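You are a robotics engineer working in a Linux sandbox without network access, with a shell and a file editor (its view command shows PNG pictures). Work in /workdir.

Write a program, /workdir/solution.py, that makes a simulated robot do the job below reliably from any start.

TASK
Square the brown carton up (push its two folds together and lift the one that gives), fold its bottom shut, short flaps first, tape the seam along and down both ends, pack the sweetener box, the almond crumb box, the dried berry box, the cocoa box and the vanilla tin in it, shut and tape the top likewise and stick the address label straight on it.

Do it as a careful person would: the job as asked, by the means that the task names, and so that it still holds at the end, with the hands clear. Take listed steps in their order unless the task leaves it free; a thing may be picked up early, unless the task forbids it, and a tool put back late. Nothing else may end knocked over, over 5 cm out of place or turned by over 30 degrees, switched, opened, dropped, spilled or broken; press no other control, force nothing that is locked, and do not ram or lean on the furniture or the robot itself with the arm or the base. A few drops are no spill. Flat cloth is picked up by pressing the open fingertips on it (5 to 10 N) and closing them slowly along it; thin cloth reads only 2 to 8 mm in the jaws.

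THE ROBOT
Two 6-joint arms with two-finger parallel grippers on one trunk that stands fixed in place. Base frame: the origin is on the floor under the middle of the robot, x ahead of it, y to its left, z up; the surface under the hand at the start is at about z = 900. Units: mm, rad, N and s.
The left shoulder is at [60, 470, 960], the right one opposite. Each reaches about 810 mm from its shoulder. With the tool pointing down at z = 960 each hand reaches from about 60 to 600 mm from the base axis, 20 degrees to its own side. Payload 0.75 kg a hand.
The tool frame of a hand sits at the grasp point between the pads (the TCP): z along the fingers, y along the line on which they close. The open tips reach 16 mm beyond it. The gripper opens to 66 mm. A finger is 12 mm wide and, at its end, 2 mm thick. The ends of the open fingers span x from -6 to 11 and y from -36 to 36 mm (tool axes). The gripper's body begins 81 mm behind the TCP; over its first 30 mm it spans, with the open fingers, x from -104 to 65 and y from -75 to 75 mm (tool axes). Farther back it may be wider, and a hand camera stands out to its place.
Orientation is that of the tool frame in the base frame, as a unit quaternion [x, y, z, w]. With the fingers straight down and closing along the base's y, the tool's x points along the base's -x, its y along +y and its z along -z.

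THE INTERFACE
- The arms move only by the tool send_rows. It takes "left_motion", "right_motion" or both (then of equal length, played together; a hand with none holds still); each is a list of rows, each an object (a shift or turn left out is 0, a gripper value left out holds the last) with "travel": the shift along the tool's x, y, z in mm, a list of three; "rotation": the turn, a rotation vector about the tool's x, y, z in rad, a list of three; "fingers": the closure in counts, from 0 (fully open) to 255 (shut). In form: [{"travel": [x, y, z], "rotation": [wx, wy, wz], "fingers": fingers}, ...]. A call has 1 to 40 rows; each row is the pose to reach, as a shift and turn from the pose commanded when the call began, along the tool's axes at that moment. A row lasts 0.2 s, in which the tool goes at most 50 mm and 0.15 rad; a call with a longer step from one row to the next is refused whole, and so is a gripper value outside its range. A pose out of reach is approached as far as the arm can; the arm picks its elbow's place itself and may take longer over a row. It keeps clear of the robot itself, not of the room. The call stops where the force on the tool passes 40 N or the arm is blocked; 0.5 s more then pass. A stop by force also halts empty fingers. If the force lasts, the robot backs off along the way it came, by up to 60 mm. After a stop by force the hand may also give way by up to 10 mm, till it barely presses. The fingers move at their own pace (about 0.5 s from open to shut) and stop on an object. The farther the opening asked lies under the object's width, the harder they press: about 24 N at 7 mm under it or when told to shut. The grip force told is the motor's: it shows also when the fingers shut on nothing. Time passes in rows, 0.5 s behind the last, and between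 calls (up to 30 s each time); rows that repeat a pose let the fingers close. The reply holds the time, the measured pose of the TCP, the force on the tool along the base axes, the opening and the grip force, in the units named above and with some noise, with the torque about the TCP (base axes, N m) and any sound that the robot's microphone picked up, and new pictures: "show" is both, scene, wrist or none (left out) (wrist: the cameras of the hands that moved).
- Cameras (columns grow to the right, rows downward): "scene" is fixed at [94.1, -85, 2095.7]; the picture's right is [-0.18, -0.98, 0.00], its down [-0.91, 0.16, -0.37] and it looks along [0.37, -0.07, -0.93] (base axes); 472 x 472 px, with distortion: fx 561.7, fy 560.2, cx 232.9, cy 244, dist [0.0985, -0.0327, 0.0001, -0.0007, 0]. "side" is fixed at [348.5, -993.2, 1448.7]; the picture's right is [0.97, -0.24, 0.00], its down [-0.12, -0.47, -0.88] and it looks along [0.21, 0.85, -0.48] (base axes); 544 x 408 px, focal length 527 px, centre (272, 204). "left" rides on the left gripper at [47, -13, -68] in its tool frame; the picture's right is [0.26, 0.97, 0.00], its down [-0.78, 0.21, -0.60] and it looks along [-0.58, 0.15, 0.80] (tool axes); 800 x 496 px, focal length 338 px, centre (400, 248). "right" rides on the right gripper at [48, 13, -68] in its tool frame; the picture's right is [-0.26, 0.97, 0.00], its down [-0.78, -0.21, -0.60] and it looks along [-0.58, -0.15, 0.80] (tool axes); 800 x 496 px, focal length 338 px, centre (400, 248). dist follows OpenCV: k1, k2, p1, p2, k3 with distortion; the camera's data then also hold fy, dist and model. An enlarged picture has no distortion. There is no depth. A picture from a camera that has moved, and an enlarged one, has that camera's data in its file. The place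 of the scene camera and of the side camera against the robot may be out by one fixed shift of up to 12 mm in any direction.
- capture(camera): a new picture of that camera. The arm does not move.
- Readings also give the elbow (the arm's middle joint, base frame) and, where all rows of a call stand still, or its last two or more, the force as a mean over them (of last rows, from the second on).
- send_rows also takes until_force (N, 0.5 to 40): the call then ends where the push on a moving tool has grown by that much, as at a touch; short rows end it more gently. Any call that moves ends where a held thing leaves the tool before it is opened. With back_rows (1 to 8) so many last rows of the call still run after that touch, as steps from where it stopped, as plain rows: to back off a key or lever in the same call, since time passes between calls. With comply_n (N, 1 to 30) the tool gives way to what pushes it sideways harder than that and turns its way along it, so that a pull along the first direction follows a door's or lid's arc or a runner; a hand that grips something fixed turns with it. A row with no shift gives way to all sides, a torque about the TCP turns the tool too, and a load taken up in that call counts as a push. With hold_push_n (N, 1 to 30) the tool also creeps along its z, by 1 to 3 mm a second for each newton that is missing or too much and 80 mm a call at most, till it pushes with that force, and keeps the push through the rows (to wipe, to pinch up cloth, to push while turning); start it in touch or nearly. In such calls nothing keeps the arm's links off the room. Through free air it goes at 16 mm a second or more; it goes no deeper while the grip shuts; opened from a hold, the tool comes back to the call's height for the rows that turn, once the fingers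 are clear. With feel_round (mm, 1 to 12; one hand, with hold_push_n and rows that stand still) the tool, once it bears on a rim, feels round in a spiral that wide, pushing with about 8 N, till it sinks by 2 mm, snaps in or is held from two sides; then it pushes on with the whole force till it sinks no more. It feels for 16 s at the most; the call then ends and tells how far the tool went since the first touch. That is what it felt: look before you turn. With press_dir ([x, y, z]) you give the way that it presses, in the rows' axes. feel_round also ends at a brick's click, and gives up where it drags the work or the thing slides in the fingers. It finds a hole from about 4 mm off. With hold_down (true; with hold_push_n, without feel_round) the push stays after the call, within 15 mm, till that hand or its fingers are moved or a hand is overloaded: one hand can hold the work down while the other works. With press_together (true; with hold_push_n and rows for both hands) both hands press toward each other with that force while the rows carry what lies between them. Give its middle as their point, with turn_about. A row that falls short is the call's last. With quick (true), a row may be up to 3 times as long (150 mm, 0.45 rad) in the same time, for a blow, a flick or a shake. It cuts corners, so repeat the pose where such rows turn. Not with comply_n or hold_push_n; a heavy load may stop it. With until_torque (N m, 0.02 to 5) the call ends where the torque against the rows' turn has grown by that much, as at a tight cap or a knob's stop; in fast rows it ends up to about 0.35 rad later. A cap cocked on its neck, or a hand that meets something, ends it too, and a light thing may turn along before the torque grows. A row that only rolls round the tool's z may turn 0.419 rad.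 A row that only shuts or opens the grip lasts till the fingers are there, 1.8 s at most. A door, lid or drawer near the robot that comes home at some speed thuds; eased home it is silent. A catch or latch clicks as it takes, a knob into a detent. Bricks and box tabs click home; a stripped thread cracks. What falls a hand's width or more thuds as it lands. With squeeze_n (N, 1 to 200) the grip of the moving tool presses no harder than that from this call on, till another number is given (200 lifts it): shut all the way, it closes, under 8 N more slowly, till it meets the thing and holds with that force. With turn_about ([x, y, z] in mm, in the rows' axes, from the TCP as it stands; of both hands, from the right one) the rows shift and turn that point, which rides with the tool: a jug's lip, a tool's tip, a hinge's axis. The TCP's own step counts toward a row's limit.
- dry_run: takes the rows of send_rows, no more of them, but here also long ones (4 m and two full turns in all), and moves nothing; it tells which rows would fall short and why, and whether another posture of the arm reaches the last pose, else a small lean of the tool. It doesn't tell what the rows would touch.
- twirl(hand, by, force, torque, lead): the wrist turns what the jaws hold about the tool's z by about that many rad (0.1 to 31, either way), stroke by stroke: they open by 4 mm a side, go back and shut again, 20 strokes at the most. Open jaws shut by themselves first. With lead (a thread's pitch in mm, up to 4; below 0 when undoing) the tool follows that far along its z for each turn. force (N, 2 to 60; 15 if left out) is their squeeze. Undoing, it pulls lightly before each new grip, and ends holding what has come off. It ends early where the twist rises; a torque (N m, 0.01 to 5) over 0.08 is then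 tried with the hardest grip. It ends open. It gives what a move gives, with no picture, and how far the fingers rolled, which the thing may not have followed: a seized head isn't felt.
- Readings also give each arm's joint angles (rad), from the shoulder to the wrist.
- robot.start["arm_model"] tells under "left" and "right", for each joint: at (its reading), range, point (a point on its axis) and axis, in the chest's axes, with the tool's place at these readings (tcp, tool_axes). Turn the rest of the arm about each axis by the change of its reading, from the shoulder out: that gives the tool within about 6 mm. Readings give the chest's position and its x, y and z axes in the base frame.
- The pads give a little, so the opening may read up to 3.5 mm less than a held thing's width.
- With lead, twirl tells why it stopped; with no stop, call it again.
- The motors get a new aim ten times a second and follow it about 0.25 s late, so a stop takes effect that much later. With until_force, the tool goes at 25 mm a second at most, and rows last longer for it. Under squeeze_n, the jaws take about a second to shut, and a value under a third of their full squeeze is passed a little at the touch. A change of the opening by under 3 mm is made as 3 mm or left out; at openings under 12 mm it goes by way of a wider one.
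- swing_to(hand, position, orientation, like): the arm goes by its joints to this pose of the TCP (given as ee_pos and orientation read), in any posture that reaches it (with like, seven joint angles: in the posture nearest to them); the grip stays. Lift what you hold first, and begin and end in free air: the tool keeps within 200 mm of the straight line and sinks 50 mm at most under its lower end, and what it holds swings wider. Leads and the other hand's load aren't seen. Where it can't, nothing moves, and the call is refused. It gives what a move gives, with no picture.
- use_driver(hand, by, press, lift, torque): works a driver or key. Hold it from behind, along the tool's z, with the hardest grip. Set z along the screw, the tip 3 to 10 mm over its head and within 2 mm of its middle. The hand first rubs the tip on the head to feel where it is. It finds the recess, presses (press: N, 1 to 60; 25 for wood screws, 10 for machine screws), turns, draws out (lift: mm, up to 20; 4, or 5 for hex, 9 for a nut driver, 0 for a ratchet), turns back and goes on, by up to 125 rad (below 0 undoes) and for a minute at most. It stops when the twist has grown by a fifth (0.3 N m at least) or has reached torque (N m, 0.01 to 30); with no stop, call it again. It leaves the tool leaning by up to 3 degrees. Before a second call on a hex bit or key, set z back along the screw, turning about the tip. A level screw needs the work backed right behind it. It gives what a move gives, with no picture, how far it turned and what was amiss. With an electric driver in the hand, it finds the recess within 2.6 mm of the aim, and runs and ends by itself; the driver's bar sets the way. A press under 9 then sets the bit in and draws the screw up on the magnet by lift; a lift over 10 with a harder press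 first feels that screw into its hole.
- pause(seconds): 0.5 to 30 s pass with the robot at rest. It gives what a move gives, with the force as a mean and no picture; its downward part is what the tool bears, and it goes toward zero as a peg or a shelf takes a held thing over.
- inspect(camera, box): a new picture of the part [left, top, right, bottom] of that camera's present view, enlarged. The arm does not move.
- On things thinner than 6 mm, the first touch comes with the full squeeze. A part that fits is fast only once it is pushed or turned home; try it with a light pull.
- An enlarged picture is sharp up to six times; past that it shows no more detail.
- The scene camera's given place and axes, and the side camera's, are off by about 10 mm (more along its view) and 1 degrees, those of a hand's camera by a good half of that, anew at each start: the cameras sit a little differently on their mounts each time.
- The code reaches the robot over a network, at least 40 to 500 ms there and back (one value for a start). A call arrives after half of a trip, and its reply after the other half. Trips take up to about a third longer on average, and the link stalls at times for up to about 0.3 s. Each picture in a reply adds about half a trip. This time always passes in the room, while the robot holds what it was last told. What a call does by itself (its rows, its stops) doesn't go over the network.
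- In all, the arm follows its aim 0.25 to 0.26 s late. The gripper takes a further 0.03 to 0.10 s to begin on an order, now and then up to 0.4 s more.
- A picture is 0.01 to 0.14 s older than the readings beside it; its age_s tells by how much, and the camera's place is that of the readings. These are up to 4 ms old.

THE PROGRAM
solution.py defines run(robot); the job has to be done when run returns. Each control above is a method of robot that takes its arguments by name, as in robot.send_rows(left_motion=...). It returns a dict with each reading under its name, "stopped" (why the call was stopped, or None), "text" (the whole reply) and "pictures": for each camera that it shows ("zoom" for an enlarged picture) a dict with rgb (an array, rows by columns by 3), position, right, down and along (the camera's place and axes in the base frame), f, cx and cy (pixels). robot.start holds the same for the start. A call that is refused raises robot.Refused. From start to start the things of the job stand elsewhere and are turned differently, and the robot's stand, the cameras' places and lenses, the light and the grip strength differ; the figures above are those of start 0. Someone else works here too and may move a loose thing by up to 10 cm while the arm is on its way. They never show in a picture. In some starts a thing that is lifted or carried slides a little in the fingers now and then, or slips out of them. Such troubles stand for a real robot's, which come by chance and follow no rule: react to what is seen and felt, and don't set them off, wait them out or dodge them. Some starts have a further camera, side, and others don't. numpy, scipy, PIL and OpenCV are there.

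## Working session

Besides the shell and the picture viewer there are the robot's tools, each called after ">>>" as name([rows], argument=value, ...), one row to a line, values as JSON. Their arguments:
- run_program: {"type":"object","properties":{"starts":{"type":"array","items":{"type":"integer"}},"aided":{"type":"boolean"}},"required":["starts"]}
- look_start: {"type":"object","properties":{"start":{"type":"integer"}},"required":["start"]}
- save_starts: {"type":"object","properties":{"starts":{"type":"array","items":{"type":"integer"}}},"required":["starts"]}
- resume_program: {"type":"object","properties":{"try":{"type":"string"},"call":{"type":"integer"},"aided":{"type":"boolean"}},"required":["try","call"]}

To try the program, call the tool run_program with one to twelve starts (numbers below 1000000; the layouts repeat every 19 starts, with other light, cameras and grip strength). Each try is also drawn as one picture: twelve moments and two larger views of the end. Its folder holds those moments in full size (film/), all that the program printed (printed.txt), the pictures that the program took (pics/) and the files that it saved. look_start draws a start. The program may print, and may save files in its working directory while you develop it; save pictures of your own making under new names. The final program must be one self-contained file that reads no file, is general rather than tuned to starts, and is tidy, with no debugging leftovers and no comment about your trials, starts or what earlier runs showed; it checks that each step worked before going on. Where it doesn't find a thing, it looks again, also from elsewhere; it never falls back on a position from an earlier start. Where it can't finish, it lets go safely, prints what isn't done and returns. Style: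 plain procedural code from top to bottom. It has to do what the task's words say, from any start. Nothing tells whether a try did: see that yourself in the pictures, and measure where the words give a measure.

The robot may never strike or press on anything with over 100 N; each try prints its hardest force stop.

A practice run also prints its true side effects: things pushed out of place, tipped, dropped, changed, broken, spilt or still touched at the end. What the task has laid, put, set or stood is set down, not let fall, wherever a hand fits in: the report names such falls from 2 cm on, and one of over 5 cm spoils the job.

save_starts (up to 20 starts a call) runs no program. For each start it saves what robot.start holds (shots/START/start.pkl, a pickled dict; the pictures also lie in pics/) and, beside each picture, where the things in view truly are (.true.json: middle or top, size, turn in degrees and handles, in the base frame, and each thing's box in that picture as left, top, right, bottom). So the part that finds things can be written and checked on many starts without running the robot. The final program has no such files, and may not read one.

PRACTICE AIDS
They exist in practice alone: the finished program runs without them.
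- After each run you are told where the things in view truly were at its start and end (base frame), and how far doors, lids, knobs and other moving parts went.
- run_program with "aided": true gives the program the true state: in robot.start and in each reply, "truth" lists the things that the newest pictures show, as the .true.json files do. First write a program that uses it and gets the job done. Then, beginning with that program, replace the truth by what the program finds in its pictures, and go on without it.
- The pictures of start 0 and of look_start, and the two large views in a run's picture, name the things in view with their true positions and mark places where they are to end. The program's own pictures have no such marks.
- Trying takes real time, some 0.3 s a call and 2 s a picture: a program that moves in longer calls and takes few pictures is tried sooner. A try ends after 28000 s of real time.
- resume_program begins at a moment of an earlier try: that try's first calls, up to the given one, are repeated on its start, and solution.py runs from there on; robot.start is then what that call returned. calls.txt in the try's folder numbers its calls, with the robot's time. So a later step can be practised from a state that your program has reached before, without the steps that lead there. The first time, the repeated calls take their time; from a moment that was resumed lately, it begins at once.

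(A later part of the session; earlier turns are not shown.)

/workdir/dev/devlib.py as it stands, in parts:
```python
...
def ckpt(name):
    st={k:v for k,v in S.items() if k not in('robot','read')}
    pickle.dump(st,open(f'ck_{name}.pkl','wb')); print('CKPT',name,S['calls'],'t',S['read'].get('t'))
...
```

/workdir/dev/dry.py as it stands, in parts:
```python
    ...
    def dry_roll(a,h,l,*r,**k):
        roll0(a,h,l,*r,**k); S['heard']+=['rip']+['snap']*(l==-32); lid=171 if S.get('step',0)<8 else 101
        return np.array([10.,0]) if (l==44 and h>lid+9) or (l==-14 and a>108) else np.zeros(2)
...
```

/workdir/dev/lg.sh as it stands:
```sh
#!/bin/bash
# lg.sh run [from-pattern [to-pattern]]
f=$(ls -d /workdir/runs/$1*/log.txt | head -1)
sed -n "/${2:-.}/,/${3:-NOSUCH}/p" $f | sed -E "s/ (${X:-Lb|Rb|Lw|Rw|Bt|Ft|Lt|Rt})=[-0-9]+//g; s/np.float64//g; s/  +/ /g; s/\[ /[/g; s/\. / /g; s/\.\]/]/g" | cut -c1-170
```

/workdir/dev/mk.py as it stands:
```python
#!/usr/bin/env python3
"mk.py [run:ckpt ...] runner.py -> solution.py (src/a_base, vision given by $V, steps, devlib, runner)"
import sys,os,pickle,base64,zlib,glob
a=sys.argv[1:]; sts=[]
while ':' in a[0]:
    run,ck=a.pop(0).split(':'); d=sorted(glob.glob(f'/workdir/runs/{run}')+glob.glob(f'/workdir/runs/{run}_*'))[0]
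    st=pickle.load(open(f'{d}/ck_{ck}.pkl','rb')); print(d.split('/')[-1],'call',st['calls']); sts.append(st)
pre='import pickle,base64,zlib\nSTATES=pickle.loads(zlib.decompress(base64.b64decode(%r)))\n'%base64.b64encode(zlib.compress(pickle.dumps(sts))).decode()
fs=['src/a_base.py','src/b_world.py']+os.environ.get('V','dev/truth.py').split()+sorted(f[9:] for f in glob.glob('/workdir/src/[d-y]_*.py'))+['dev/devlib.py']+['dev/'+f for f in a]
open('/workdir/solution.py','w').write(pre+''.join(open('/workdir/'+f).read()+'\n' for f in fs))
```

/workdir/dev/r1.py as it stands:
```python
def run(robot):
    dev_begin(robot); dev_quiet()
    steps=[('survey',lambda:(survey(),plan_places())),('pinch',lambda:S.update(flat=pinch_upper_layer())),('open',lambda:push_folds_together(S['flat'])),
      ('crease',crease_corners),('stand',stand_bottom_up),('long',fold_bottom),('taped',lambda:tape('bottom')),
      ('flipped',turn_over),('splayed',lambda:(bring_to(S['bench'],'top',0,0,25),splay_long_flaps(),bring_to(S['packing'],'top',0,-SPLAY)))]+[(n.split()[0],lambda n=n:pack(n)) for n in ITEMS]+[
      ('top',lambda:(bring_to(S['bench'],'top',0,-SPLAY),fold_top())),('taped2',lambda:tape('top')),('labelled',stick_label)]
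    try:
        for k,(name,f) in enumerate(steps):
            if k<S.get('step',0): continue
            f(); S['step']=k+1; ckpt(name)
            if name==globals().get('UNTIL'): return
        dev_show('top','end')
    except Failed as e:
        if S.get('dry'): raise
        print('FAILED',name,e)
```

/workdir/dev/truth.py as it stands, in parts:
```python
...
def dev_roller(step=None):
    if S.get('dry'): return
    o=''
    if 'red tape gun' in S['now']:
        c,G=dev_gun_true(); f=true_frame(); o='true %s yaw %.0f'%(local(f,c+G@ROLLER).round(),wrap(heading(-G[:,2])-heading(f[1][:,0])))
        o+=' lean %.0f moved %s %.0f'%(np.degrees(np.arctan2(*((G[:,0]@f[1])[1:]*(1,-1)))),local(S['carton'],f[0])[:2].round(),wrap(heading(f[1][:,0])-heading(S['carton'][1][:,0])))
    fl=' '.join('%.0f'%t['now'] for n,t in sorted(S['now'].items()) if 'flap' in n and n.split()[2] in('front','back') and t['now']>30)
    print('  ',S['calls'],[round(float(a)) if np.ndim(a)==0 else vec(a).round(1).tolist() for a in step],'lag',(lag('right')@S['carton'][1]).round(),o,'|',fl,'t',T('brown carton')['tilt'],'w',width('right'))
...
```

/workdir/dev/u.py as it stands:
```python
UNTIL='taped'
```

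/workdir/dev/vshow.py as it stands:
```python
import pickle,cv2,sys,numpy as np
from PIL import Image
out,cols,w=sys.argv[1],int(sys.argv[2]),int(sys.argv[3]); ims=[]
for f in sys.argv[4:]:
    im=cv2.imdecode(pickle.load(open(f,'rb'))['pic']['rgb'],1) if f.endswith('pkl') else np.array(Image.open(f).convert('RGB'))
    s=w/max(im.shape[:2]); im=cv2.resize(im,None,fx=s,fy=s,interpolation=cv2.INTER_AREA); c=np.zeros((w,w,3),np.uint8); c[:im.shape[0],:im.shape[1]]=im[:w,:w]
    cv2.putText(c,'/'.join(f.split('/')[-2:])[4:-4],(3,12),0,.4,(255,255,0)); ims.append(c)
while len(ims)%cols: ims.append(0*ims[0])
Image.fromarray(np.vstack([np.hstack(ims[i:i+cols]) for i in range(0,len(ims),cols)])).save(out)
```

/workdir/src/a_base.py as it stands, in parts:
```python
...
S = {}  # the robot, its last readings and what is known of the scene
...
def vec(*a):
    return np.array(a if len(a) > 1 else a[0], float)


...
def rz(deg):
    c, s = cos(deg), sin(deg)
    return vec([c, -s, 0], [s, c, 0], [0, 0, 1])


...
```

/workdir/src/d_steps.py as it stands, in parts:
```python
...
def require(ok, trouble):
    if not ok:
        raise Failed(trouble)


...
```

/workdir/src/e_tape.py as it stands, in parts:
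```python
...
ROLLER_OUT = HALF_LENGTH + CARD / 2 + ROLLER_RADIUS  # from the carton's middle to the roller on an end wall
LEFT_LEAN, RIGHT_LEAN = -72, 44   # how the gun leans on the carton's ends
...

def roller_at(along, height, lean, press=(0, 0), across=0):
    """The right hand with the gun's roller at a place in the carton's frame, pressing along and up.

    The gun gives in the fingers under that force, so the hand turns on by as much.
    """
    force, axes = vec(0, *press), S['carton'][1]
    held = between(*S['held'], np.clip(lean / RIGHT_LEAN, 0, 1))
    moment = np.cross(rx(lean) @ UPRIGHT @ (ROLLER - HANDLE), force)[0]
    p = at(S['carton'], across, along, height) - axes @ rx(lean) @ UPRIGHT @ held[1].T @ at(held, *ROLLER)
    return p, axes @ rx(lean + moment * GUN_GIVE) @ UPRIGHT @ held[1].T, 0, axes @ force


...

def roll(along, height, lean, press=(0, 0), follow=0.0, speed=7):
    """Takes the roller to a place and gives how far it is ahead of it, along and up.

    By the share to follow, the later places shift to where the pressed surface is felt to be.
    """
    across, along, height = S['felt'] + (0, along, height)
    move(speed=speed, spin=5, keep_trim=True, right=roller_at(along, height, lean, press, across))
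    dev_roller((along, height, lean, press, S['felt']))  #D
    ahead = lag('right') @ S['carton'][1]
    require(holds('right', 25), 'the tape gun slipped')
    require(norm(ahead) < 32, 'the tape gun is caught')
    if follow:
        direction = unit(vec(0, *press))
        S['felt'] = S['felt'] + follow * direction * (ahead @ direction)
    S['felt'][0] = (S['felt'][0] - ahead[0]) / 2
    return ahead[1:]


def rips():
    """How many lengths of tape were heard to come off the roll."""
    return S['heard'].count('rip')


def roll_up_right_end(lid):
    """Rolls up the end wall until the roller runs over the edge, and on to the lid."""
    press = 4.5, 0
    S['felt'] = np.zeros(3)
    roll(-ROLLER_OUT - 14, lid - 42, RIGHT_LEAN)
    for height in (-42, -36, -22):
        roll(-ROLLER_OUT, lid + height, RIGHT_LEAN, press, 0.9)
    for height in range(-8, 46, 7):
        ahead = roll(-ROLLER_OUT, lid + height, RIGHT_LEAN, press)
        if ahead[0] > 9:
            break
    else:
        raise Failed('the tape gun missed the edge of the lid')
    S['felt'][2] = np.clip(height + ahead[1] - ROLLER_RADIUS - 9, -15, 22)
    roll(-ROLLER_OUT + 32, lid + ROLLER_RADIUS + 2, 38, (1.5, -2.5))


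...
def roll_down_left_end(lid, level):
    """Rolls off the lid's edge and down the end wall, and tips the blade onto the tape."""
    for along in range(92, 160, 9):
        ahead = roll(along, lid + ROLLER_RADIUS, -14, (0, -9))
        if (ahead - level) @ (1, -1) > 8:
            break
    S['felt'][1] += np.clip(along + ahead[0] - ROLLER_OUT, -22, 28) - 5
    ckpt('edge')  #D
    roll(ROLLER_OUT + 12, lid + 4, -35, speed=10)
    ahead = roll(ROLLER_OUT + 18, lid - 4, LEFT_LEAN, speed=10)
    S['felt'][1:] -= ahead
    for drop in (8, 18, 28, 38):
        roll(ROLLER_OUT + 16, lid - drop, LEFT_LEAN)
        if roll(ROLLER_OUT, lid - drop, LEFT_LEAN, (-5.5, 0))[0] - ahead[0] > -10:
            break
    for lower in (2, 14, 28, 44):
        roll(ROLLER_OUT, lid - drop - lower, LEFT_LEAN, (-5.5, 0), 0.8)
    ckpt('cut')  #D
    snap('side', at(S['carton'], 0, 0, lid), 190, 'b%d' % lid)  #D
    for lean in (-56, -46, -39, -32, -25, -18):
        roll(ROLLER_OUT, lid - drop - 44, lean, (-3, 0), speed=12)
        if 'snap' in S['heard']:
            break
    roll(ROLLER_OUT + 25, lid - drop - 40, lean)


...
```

>>> resume_program(try="073_start15", call=199, aided=true)

```text
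start 15: the program ran to its end; ended at 536 s after 45 calls; force stops 0; side effects: parcel gun is still touched; picture: runs/078_start15/film.png
truly, at the start (base frame, mm): brown carton middle [474.0, -295.0, 902.0], turned -90.0 degrees; sweetener box middle [560.0, 20.0, 932.0], turned -90.0 degrees; brown carton inside top [432.0, -295.0, 976.0], turned -90.0 degrees; almond crumb box middle [560.0, -60.0, 932.0], turned -90.0 degrees; dried berry box middle [385.0, 75.0, 931.0], turned -90.0 degrees; cocoa box middle [385.0, 165.0, 931.0], turned -90.0 degrees; vanilla tin middle [400.0, -20.0, 934.0], turned -90.0 degrees; address label middle [521.0, 150.0, 989.0], turned -90.0 degrees; brown carton left bottom flap middle [393.0, -262.0, 908.0], turned to 0.0 degrees (shut 90.0, open 0.0); beater middle [656.0, 659.0, 1045.0], turned 1.0 degrees; brown carton front bottom flap middle [389.0, -295.0, 902.0], turned to 0.0 degrees (shut 90.0, open 0.0); brown carton left wall middle [474.0, -262.0, 908.0], turned to 2.0 degrees (shut 90.0, open 0.0); brown carton back bottom flap middle [389.0, -440.0, 911.0], turned to 0.0 degrees (shut 90.0, open 0.0); brown carton right bottom flap middle [393.0, -473.0, 904.0], turned to -0.0 degrees (shut 90.0, open 0.0); brown carton left top flap middle [556.0, -262.0, 908.0], turned to 0.0 degrees (shut 90.0, open 0.0); steel mixing bowl middle [723.0, 554.0, 973.0], turned -90.0 degrees
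truly, at the end (base frame, mm): brown carton middle [333.0, -265.0, 1021.0], turned -54.0 degrees; sweetener box middle [561.0, 22.0, 932.0], turned -90.0 degrees; brown carton inside top [393.0, -222.0, 1064.0], turned -54.0 degrees; almond crumb box middle [562.0, -58.0, 932.0], turned -90.0 degrees; dried berry box middle [386.0, 76.0, 931.0], turned -90.0 degrees; cocoa box middle [385.0, 166.0, 931.0], turned -90.0 degrees; vanilla tin middle [404.0, -13.0, 934.0], turned -93.0 degrees; address label middle [521.0, 152.0, 989.0], turned -90.0 degrees; red tape gun middle [457.0, -317.0, 1286.0], turned 83.0 degrees; brown carton right bottom flap middle [437.0, -280.0, 1063.0], turned to 94.2 degrees (shut 90.0, open 0.0); brown carton back bottom flap middle [427.0, -205.0, 1069.0], turned to 90.4 degrees (shut 90.0, open 0.0); brown carton front bottom flap middle [363.0, -244.0, 1069.0], turned to 90.3 degrees (shut 90.0, open 0.0); brown carton right wall middle [458.0, -311.0, 1021.0], turned to 87.4 degrees (shut 90.0, open 0.0); brown carton left bottom flap middle [352.0, -169.0, 1064.0], turned to 92.3 degrees (shut 90.0, open 0.0); brown carton back wall middle [457.0, -183.0, 1021.0], turned to 92.6 degrees (shut 90.0, open 0.0); brown carton left wall middle [332.0, -138.0, 1021.0], turned to 87.4 degrees (shut 90.0, open 0.0)
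truly, parts that move: brown carton left bottom flap turns from 90 (shut) to 0 (open) degrees: 0 at the start, 0 to 92.3 on the way, 92.3 at the end; brown carton front bottom flap turns from 90 (shut) to 0 (open) degrees: 0 at the start, 0 to 90.4 on the way, 90.3 at the end; brown carton left wall turns from 90 (shut) to 0 (open) degrees: 2 at the start, 2 to 87.4 on the way, 87.4 at the end; brown carton back bottom flap turns from 90 (shut) to 0 (open) degrees: 0 at the start, 0 to 90.5 on the way, 90.4 at the end; brown carton right bottom flap turns from 90 (shut) to 0 (open) degrees: -0 at the start, -0 to 94.3 on the way, 94.2 at the end; brown carton left top flap turns from 90 (shut) to 0 (open) degrees: 0 at the start, 0 to 0 on the way, 0 at the end; brown carton back wall turns from 90 (shut) to 0 (open) degrees: 92.7 at the start, 92.6 to 92.7 on the way, 92.6 at the end; brown carton back top flap turns from 90 (shut) to 0 (open) degrees: 1 at the start, 0.4 to 1 on the way, 0.4 at the end
```

```bash
cd /workdir; dev/lg.sh 078 | sed 's/\.0//g; s/ | 90 90 t 90//';  python3 dev/vshow.py pics/m.png 3 520 $(ls runs/078*/*.png | grep -v film)
```

```text
 200 [-134, 129, 44, [0, 0], [0, 0, 0]] lag [-0 -1 0] true [-3 -138 117] yaw 0 lean 44 moved [-1 3] 0 w 21.8
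 HEARD 201 rip
 201 [-120, 129, 44, [4.5, 0], [0, 0, 0]] lag [-2 1 1] true [-9 -121 120] yaw 3 lean 45 moved [-1 3] -0 w 22.1
 202 [-119, 135, 44, [4.5, 0], [1, 1.3, 0]] lag [-4 2 1] true [-5 -120 123] yaw 1 lean 44 moved [-1 3] -0 w 22.1
 203 [-117, 149, 44, [4.5, 0], [2.4, 3.2, 0]] lag [-6 1 3] true [-4 -120 139] yaw 1 lean 44 moved [-1 3] -0 w 22.1
 HEARD 204 rip
 204 [-116, 163, 44, [4.5, 0], [4, 4.5, 0]] lag [-5 2 5] true [-1 -120 156] yaw 0 lean 43 moved [-1 4] -0 w 22.1
 HEARD 205 rip
 205 [-116, 170, 44, [4.5, 0], [4.7, 4.5, 0]] lag [-6 3 5] true [-3 -119 162] yaw 1 lean 44 moved [-1 5] -0 w 22.1
 206 [-116, 177, 44, [4.5, 0], [5.2, 4.5, 0]] lag [-5 4 5] true [-2 -119 169] yaw 1 lean 43 moved [-1 5] -0 w 22.1
 HEARD 207 rip
 207 [-116, 184, 44, [4.5, 0], [5.2, 4.5, 0]] lag [-4 11 13] true [-1 -109 185] yaw 1 lean 45 moved [-1 3] -0 w 22.1
 208 [-84, 190, 38, [1.5, -2.5], [4.8, 4.5, 5]] lag [0 6 9] true [-4 -86 184] yaw 3 lean 37 moved [-1 3] -0 w 21.8
 HEARD 209 rip
 209 [-60, 188, 28, [0, -5.6], [2.3, 4.5, 5]] lag [1 1 10] true [-6 -71 184] yaw 1 lean 25 moved [-1 3] -0 w 22.2
 HEARD 210 rip, rip
 210 [-34, 188, 12, [0, -8], [0.8, 4.5, 5]] lag [-5 -2 4] true [-8 -45 184] yaw -1 lean 10 moved [-1 3] 0 w 22.2
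 HEARD 211 rip
 211 [-8, 188, 2, [0, -9], [2.8, 4.5, 5]] lag [-8 -5 0] true [-10 -16 184] yaw -1 lean 2 moved [-1 3] 0 w 22.2
 HEARD 212 rip
 212 [18, 188, 0, [0, -9], [5.2, 4.5, 5]] lag [-9 -2 -0] true [-10 13 183] yaw -1 lean -0 moved [-1 3] 0 w 22.2
 214 let go C[331 -262 1021] y-55 t90 Bb=90 Bw=93 Fb=90
 far flap l in carton [52.3 61.3 178.1] lag [-4.7 4.1 -0.4] F [-1 15 16]
 219 C[331 -262 1021] y-55 t90 Bb=90 Bw=93 Fb=90
CKPT farbottom 219 t 490.6
 HEARD 220 rip
 220 [52, 188, -8, [0, -9], [7.2, 4.5, 5]] lag [-8 -7 -4] true [-9 40 184] yaw -2 lean -10 moved [-1 3] 0 w 21.9
 HEARD 221 rip, rip
 221 [86, 188, -14, [0, -9], [7.5, 4.5, 5]] lag [-9 -5 -5] true [-11 81 184] yaw -2 lean -14 moved [-1 3] -0 w 21.9
 222 [96, 188, -14, [0, -9], [8.2, 4.5, 5]] lag [-8 -5 -5] true [-11 90 184] yaw -2 lean -15 moved [-1 3] -0 w 21.9
 HEARD 223 rip
 223 [105, 188, -14, [0, -9], [8.2, 4.5, 5]] lag [-9 -4 -5] true [-9 101 184] yaw -2 lean -15 moved [-1 3] -0 w 21.9
 224 [114, 188, -14, [0, -9], [8.4, 4.5, 5]] lag [-11 4 -11] true [-10 118 177] yaw -1 lean -14 moved [-1 3] 0 w 21.9
CKPT edge 224 t 498.6
 225 [125, 180, -35, [0, 0], [9.7, -7.4, 5]] lag [-3 1 7] true [-1 125 189] yaw -0 lean -35 moved [-1 3] -0 w 21.9
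 226 [131, 172, -72, [0, 0], [6.4, -7.4, 5]] lag [-4 1 8] true [-8 135 185] yaw -2 lean -72 moved [-1 3] -0 w 21.9
 227 [128, 160, -72, [0, 0], [5.4, -8.7, -3.2]] lag [-1 3 4] true [-6 134 170] yaw -1 lean -73 moved [-1 3] -0 w 21.9
 228 [112, 160, -72, [-5.5, 0], [3.3, -8.7, -3.2]] lag [-3 -16 8] true [-10 95 186] yaw -4 lean -77 moved [-1 3] -0 w 21.9
 229 [128, 150, -72, [0, 0], [3.3, -8.7, -3.2]] lag [-3 -0 9] true [-10 129 167] yaw -2 lean -73 moved [-1 3] -0 w 21.9
 HEARD 230 rip
 230 [112, 150, -72, [-5.5, 0], [3.4, -8.7, -3.2]] lag [-3 3 2] true [-18 123 157] yaw -7 lean -72 moved [-2 1] 0 w 22.7
 231 [112, 148, -72, [-5.5, 0], [3.3, -8.7, -3.2]] lag [-4 1 4] true [-17 124 155] yaw -7 lean -72 moved [-1 -0] 1 w 22.7
 232 [113, 136, -72, [-5.5, 0], [3.7, -7.5, -3.2]] lag [-5 0 10] true [-14 124 150] yaw -7 lean -71 moved [-1 -0] 1 w 22.7
 233 [113, 122, -72, [-5.5, 0], [4.2, -7.3, -3.2]] lag [-4 -0 12] true [-15 124 136] yaw -8 lean -71 moved [-1 -0] 1 w 22.7
 234 [113, 106, -72, [-5.5, 0], [4, -7.7, -3.2]] lag [-3 -0 12] true [-15 124 120] yaw -8 lean -71 moved [-1 -0] 1 w 22.7
CKPT cut 234 t 514.4
 236 [113, 106, -56, [-3, 0], [3.6, -7.8, -3.2]] lag [-4 0 4] true [-15 125 112] yaw -9 lean -56 moved [-1 -0] 1 w 22.7
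 237 [113, 106, -46, [-3, 0], [3.6, -7.8, -3.2]] lag [-3 3 5] true [-12 123 115] yaw -8 lean -46 moved [-1 -0] 1 w 22.7
 HEARD 238 snap
 238 [113, 106, -39, [-3, 0], [3.1, -7.8, -3.2]] lag [-3 6 5] true [-15 125 116] yaw -8 lean -39 moved [-1 -0] 1 w 22.7
 239 [138, 110, -39, [0, 0], [3.2, -7.8, -3.2]] lag [-3 0 8] true [-12 154 117] yaw -8 lean -35 moved [-1 -0] 1 w 22.7
 heard ['rip', 'rip', 'rip', 'rip', 'rip', 'rip', 'rip', 'rip', 'rip', 'rip', 'rip', 'rip', 'rip', 'rip', 'snap']
 241 taped C[333 -265 1021] y-54 t90 Bb=90 Bw=93 Fb=90
CKPT laid 244 t 535.5
CKPT taped 244 t 535.5
```

```bash
cd /workdir && python3 dev/vshow.py pics/m.png 3 560 runs/076*/bottom_w.png runs/076*/film/11*.png runs/078*/b171.png runs/078*/e_scene.png runs/078*/e_side.png runs/078*/bottom_a.png; for l in -80 -86; do sed -i "s/^LEFT_LEAN, RIGHT_LEAN = -[0-9]*/LEFT_LEAN, RIGHT_LEAN = $l/" src/e_tape.py; python3 dev/mk.py r1.py u.py; python3 dev/dry.py 15 0 6 10; done
```

```text
15 163 calls 487s ok crease_long_fl/llean=10 take_gun/rtable=4 roll/Gleft40=20 roll/Gleft60=14 roll/Gleft80=13 roll/Gleft100=19 roll/Gleft120=18 roll/Gleft140=19
0 163 calls 490s ok squeeze_short_/rlean=10 take_gun/rtable=4 roll/Gleft40=21 roll/Gleft60=14 roll/Gleft80=13 roll/Gleft100=19 roll/Gleft120=20 roll/Gleft140=21
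6 165 calls 489s ok take_gun/rtable=4 roll/Gleft40=21 roll/Gleft60=14 roll/Gleft80=13 roll/Gleft100=19 roll/Gleft120=21 roll/Gleft140=22
10 159 calls 476s ok take_gun/rtable=4 roll/Gleft40=21 roll/Gleft60=14 roll/Gleft80=13 roll/Gleft100=19 roll/Gleft120=21 roll/Gleft140=22
15 163 calls 488s ok crease_long_fl/llean=10 take_gun/rtable=4 roll/Gleft40=20 roll/Gleft60=14 roll/Gleft80=13 roll/Gleft100=18 roll/Gleft120=18 roll/Gleft140=21
0 163 calls 491s ok squeeze_short_/rlean=10 take_gun/rtable=4 roll/Gleft40=21 roll/Gleft60=14 roll/Gleft80=13 roll/Gleft100=19 roll/Gleft120=20 roll/Gleft140=21
6 165 calls 489s ok take_gun/rtable=4 roll/Gleft40=21 roll/Gleft60=14 roll/Gleft80=13 roll/Gleft100=19 roll/Gleft120=22 roll/Gleft140=22
10 159 calls 476s ok take_gun/rtable=4 roll/Gleft40=21 roll/Gleft60=14 roll/Gleft80=13 roll/Gleft100=19 roll/Gleft120=22 roll/Gleft140=22
```

View /workdir/pics/m.png

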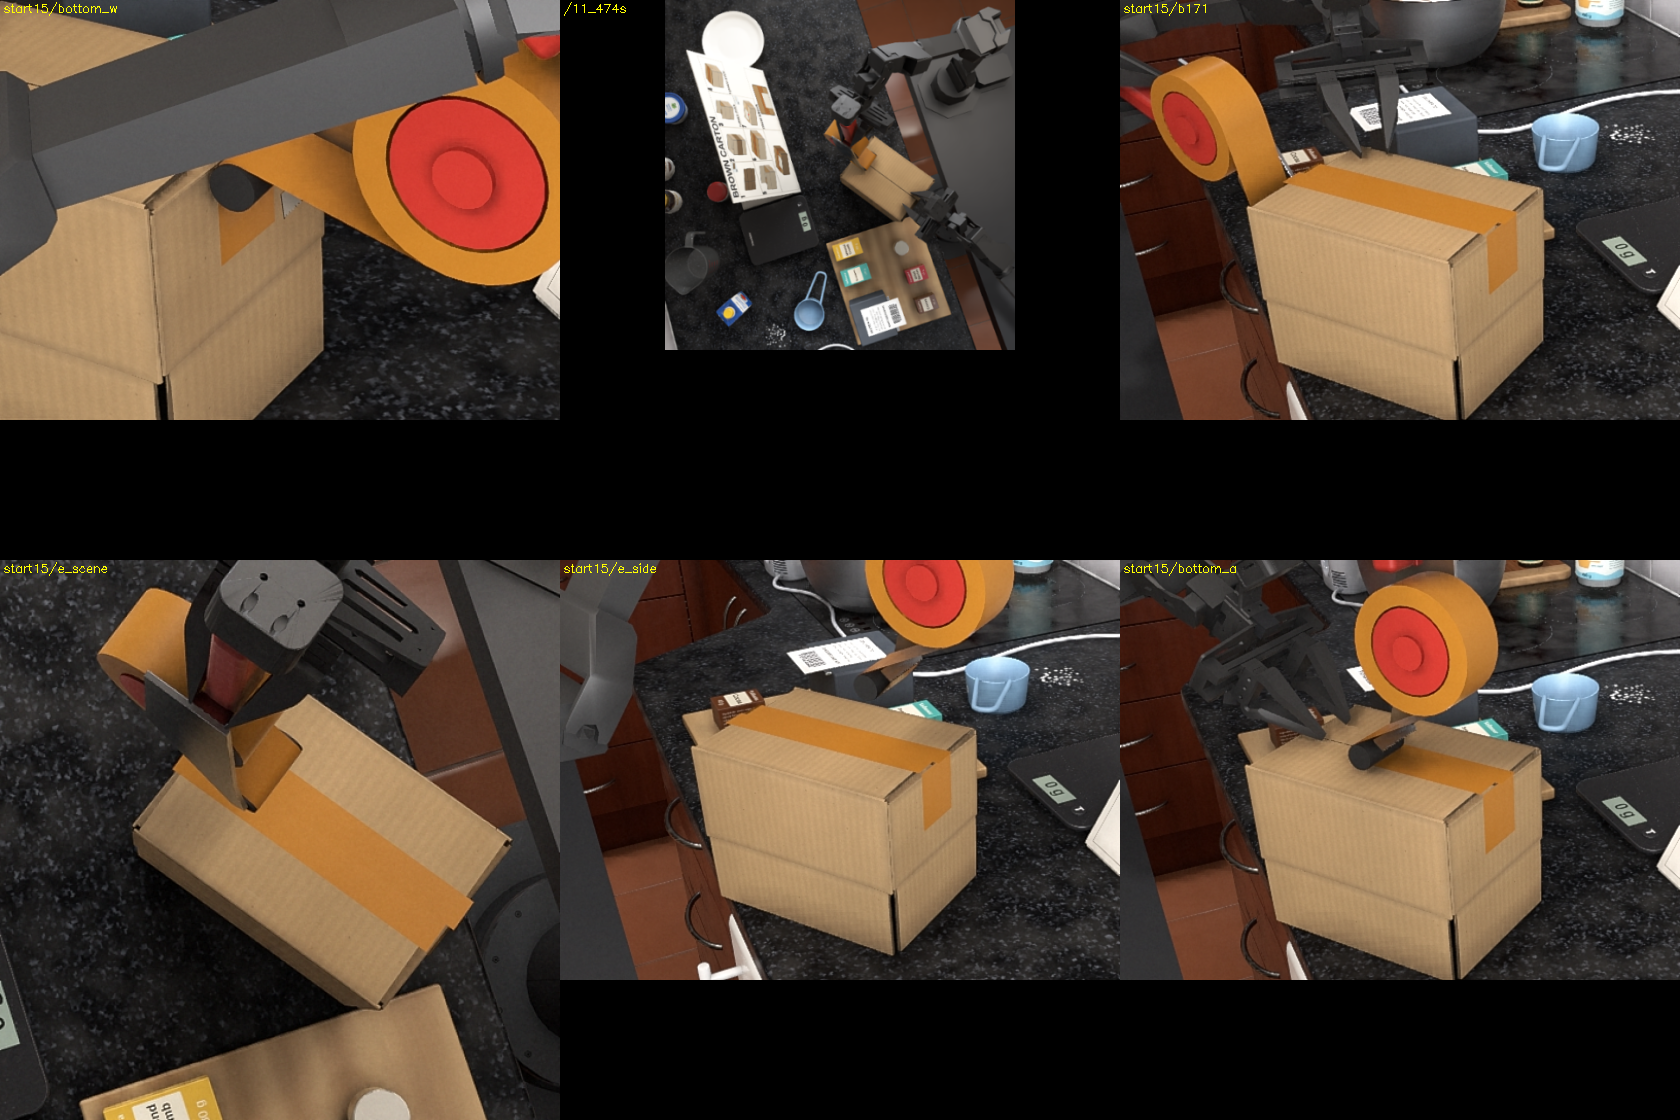

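```bash
cd /workdir && python3 - <<'E'
s=open('src/e_tape.py').read()
s=s.replace("LEFT_LEAN, RIGHT_LEAN = -86","LEFT_LEAN, RIGHT_LEAN = -84")
s=s.replace("def roller_at(along, height, lean, press=(0, 0), across=0):","def roller_at(along, height, lean, press=(0, 0), across=0, turn=0):")
s=s.replace("    force, axes = vec(0, *press), S['carton'][1]\n","    force, axes = vec(0, *press), S['carton'][1] @ rz(turn)\n")
s=s.replace("def roll(along, height, lean, press=(0, 0), follow=0.0, speed=7):","def roll(along, height, lean, press=(0, 0), follow=0.0, turn=0, speed=7):")
s=s.replace("right=roller_at(along, height, lean, press, across))","right=roller_at(along, height, lean, press, across, turn))")
s=s.replace("dev_roller((along, height, lean, press, S['felt']))","dev_roller((along, height, lean, press, turn))")
a=s.index("def roll_up_right_end"); b=s.index("    for height in range(-8, 46, 7)")
s=s[:a]+'''def roll_on_end(side, heights, lengths, newtons, turn):
    """Rolls over an end wall, and to and fro with the gun turned a little till enough tape is heard to stick."""
    lean, before = LEFT_LEAN if side > 0 else RIGHT_LEAN, rips()
    for more_turn, harder, way in ((0, 0, 1), (4 * side, 0.7, -1), (-4 * side, 0.7, 1), (0, 1.5, -1), (8 * side, 1, 1)):
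        for height in heights[::way]:
            if way > 0 or rips() < before + lengths:
                roll(side * ROLLER_OUT, height, lean, (-side * (newtons + harder), 0), 0.8, turn + more_turn)
        if rips() >= before + lengths:
            break
    require(rips() > before, 'the tape did not stick on an end of the carton')


def roll_up_right_end(lid):
    """Rolls up the end wall until the roller runs over the edge, and on to the lid."""
    press = 4.5, 0
    S['felt'] = np.zeros(3)
    roll(-ROLLER_OUT - 14, lid - 42, RIGHT_LEAN)
    roll_on_end(-1, lid - vec(42, 36, 22, 15), 2, 4.5, 0)
'''+s[b:]
a=s.index("    for drop in (8, 18"); b=s.index("    ckpt('cut')")
s=s[:a]+'''    for height in lid - vec(14, 24, 34, 44):
        roll(ROLLER_OUT + 16, height, LEFT_LEAN, turn=3)
        if roll(ROLLER_OUT, height, LEFT_LEAN, (-4, 0), turn=3)[0] - ahead[0] > -7:
            break
    roll_on_end(1, height - vec(1, 16, 32, 46), 3, 5, 3)
'''+s[b:]
s=s.replace("roll(ROLLER_OUT, lid - drop - 44, lean, (-3, 0), speed=12)","roll(ROLLER_OUT, height - 44, lean, (-3, 0), speed=12)").replace("roll(ROLLER_OUT + 25, lid - drop - 40, lean)","roll(ROLLER_OUT + 25, height - 40, lean)")
s=s.replace("for lean in (-56, -46, -39, -32, -25, -18):","for lean in (-60, -42, -36, -30, -24, -18):")
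open('src/e_tape.py','w').write(s)
s=open('dev/dry.py').read()
s=s.replace("(l==-32)","(l==-30)")
open('dev/dry.py','w').write(s)
E
grep -n "" runs/073*/log.txt | sed -n 1,30p | cut -c1-200
```

```text
1:    carton [ 382. -238.] psi 45.0 shear -0.5
2:    broken r in carton [-62.6  61.6 216.8] lag [ 3.1 -1.8  0.3] F [-15   0  -4]
3:     l in carton [ 71.3  54.1 177.4] lag [10.2 -3.4 -0.1] F [8 5 0]
4:    141  C[ 343 -277 1021] y-43 t90 Bb=11 Bt=2 Bw=93 Fb=21 Lb=92 Lw=87 Rb=94
5:    shut r in carton [-34.1  61.5 172.5] lag [ 1.7 -0.7  4. ] F [ 4  0 17]
6:     l in carton [ 73.3  54.3 177.7] lag [ 9.3 -3.2  0.2] F [2 3 0]
7:    142  C[ 341 -279 1021] y-43 t90 Bb=9 Bw=93 Fb=90 Lb=92 Lw=87 Rb=94
8:    144 gable C[ 339 -288 1021] y-40 t90 Bb=2 Bw=93 Fb=52 Lb=92 Lw=87 Rb=94
9:    carton [ 389.5 -233.5] psi 49.5 shear -2.4
10:    broken l in carton [ 45.8  65.4 219. ] lag [ 3.6 -3.   2.5] F [ 3 -7  8]
11:     r in carton [-82.1  83.5 157.7] lag [ 1.5 -0.3  0.2] F [-6  0 -3]
12:    151  C[ 362 -291 1021] y-33 t86 Bb=30 Bw=93 Fb=52 Lb=92 Lw=87 Rb=94
13:    shut l in carton [ 14.8  78.7 179.7] lag [-2.9  3.3 11.1] F [5 8 8]
14:     r in carton [-80.5  80.9 158.5] lag [1.9 0.2 1. ] F [ 0  0 -1]
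15:    152  C[ 359 -297 1021] y-37 t90 Bb=90 Bw=90 Fb=52 Ft=4 Lb=93 Lw=90 Rb=94
16:    154 gable C[ 359 -296 1021] y-37 t90 Bb=52 Bw=90 Fb=52 Ft=2 Lb=92 Lw=90 Rb=94
17:CKPT long 156 t 360.9
18:    carton [ 403.5 -236.5] psi 53.4 shear -0.2
19:    slid l in carton [-16.8 111.4 118.8] lag [-3.8  2.3 -4.2] F [-7 -1 -1]
20:     r in carton [ -19.6 -113.5  122.9] lag [-2.1 -6.4 -0.1] F [  4 -17   0]
21:    162  C[ 338 -265 1021] y-52 t90 Bw=93 Fb=52 Lb=92 Lw=87 Rb=94 Rw=87
22:    carton [ 395. -220.] psi 36.7 shear -3.4
23:    slid l in carton [-11.  110.6 121. ] lag [ 2.5  0.8 -2. ] F [ 6 20  0]
24:     r in carton [  -9.1 -113.8  124.9] lag [-0.1 -6.6  1.9] F [  8 -15   0]
25:    170  C[ 333 -265 1021] y-54 t90 Bw=93 Fb=52 Lb=92 Lw=87 Rb=94 Rw=87
26:    carton [ 394. -223.] psi 35.2 shear -3.4
27:184 gun r [ 430. -668.  907.] lag [ 0.4  0.3 -1.2] rot 0.4 F [-4  2  1] w 22.4
28:     red tape gun [471.0, -640.0, 929.0] 1.0 0 [[377.0, -658.0, 929.0]]
29:185 lifted r [ 430. -669. 1056.] lag [ 0.6  0.5 -2.3] rot 0.8 F [ 0  0 -9] w 22.1
30:     red tape gun [470.0, -644.0, 1072.0] 1.0 5 [[377.0, -664.0, 1080.0]]
```

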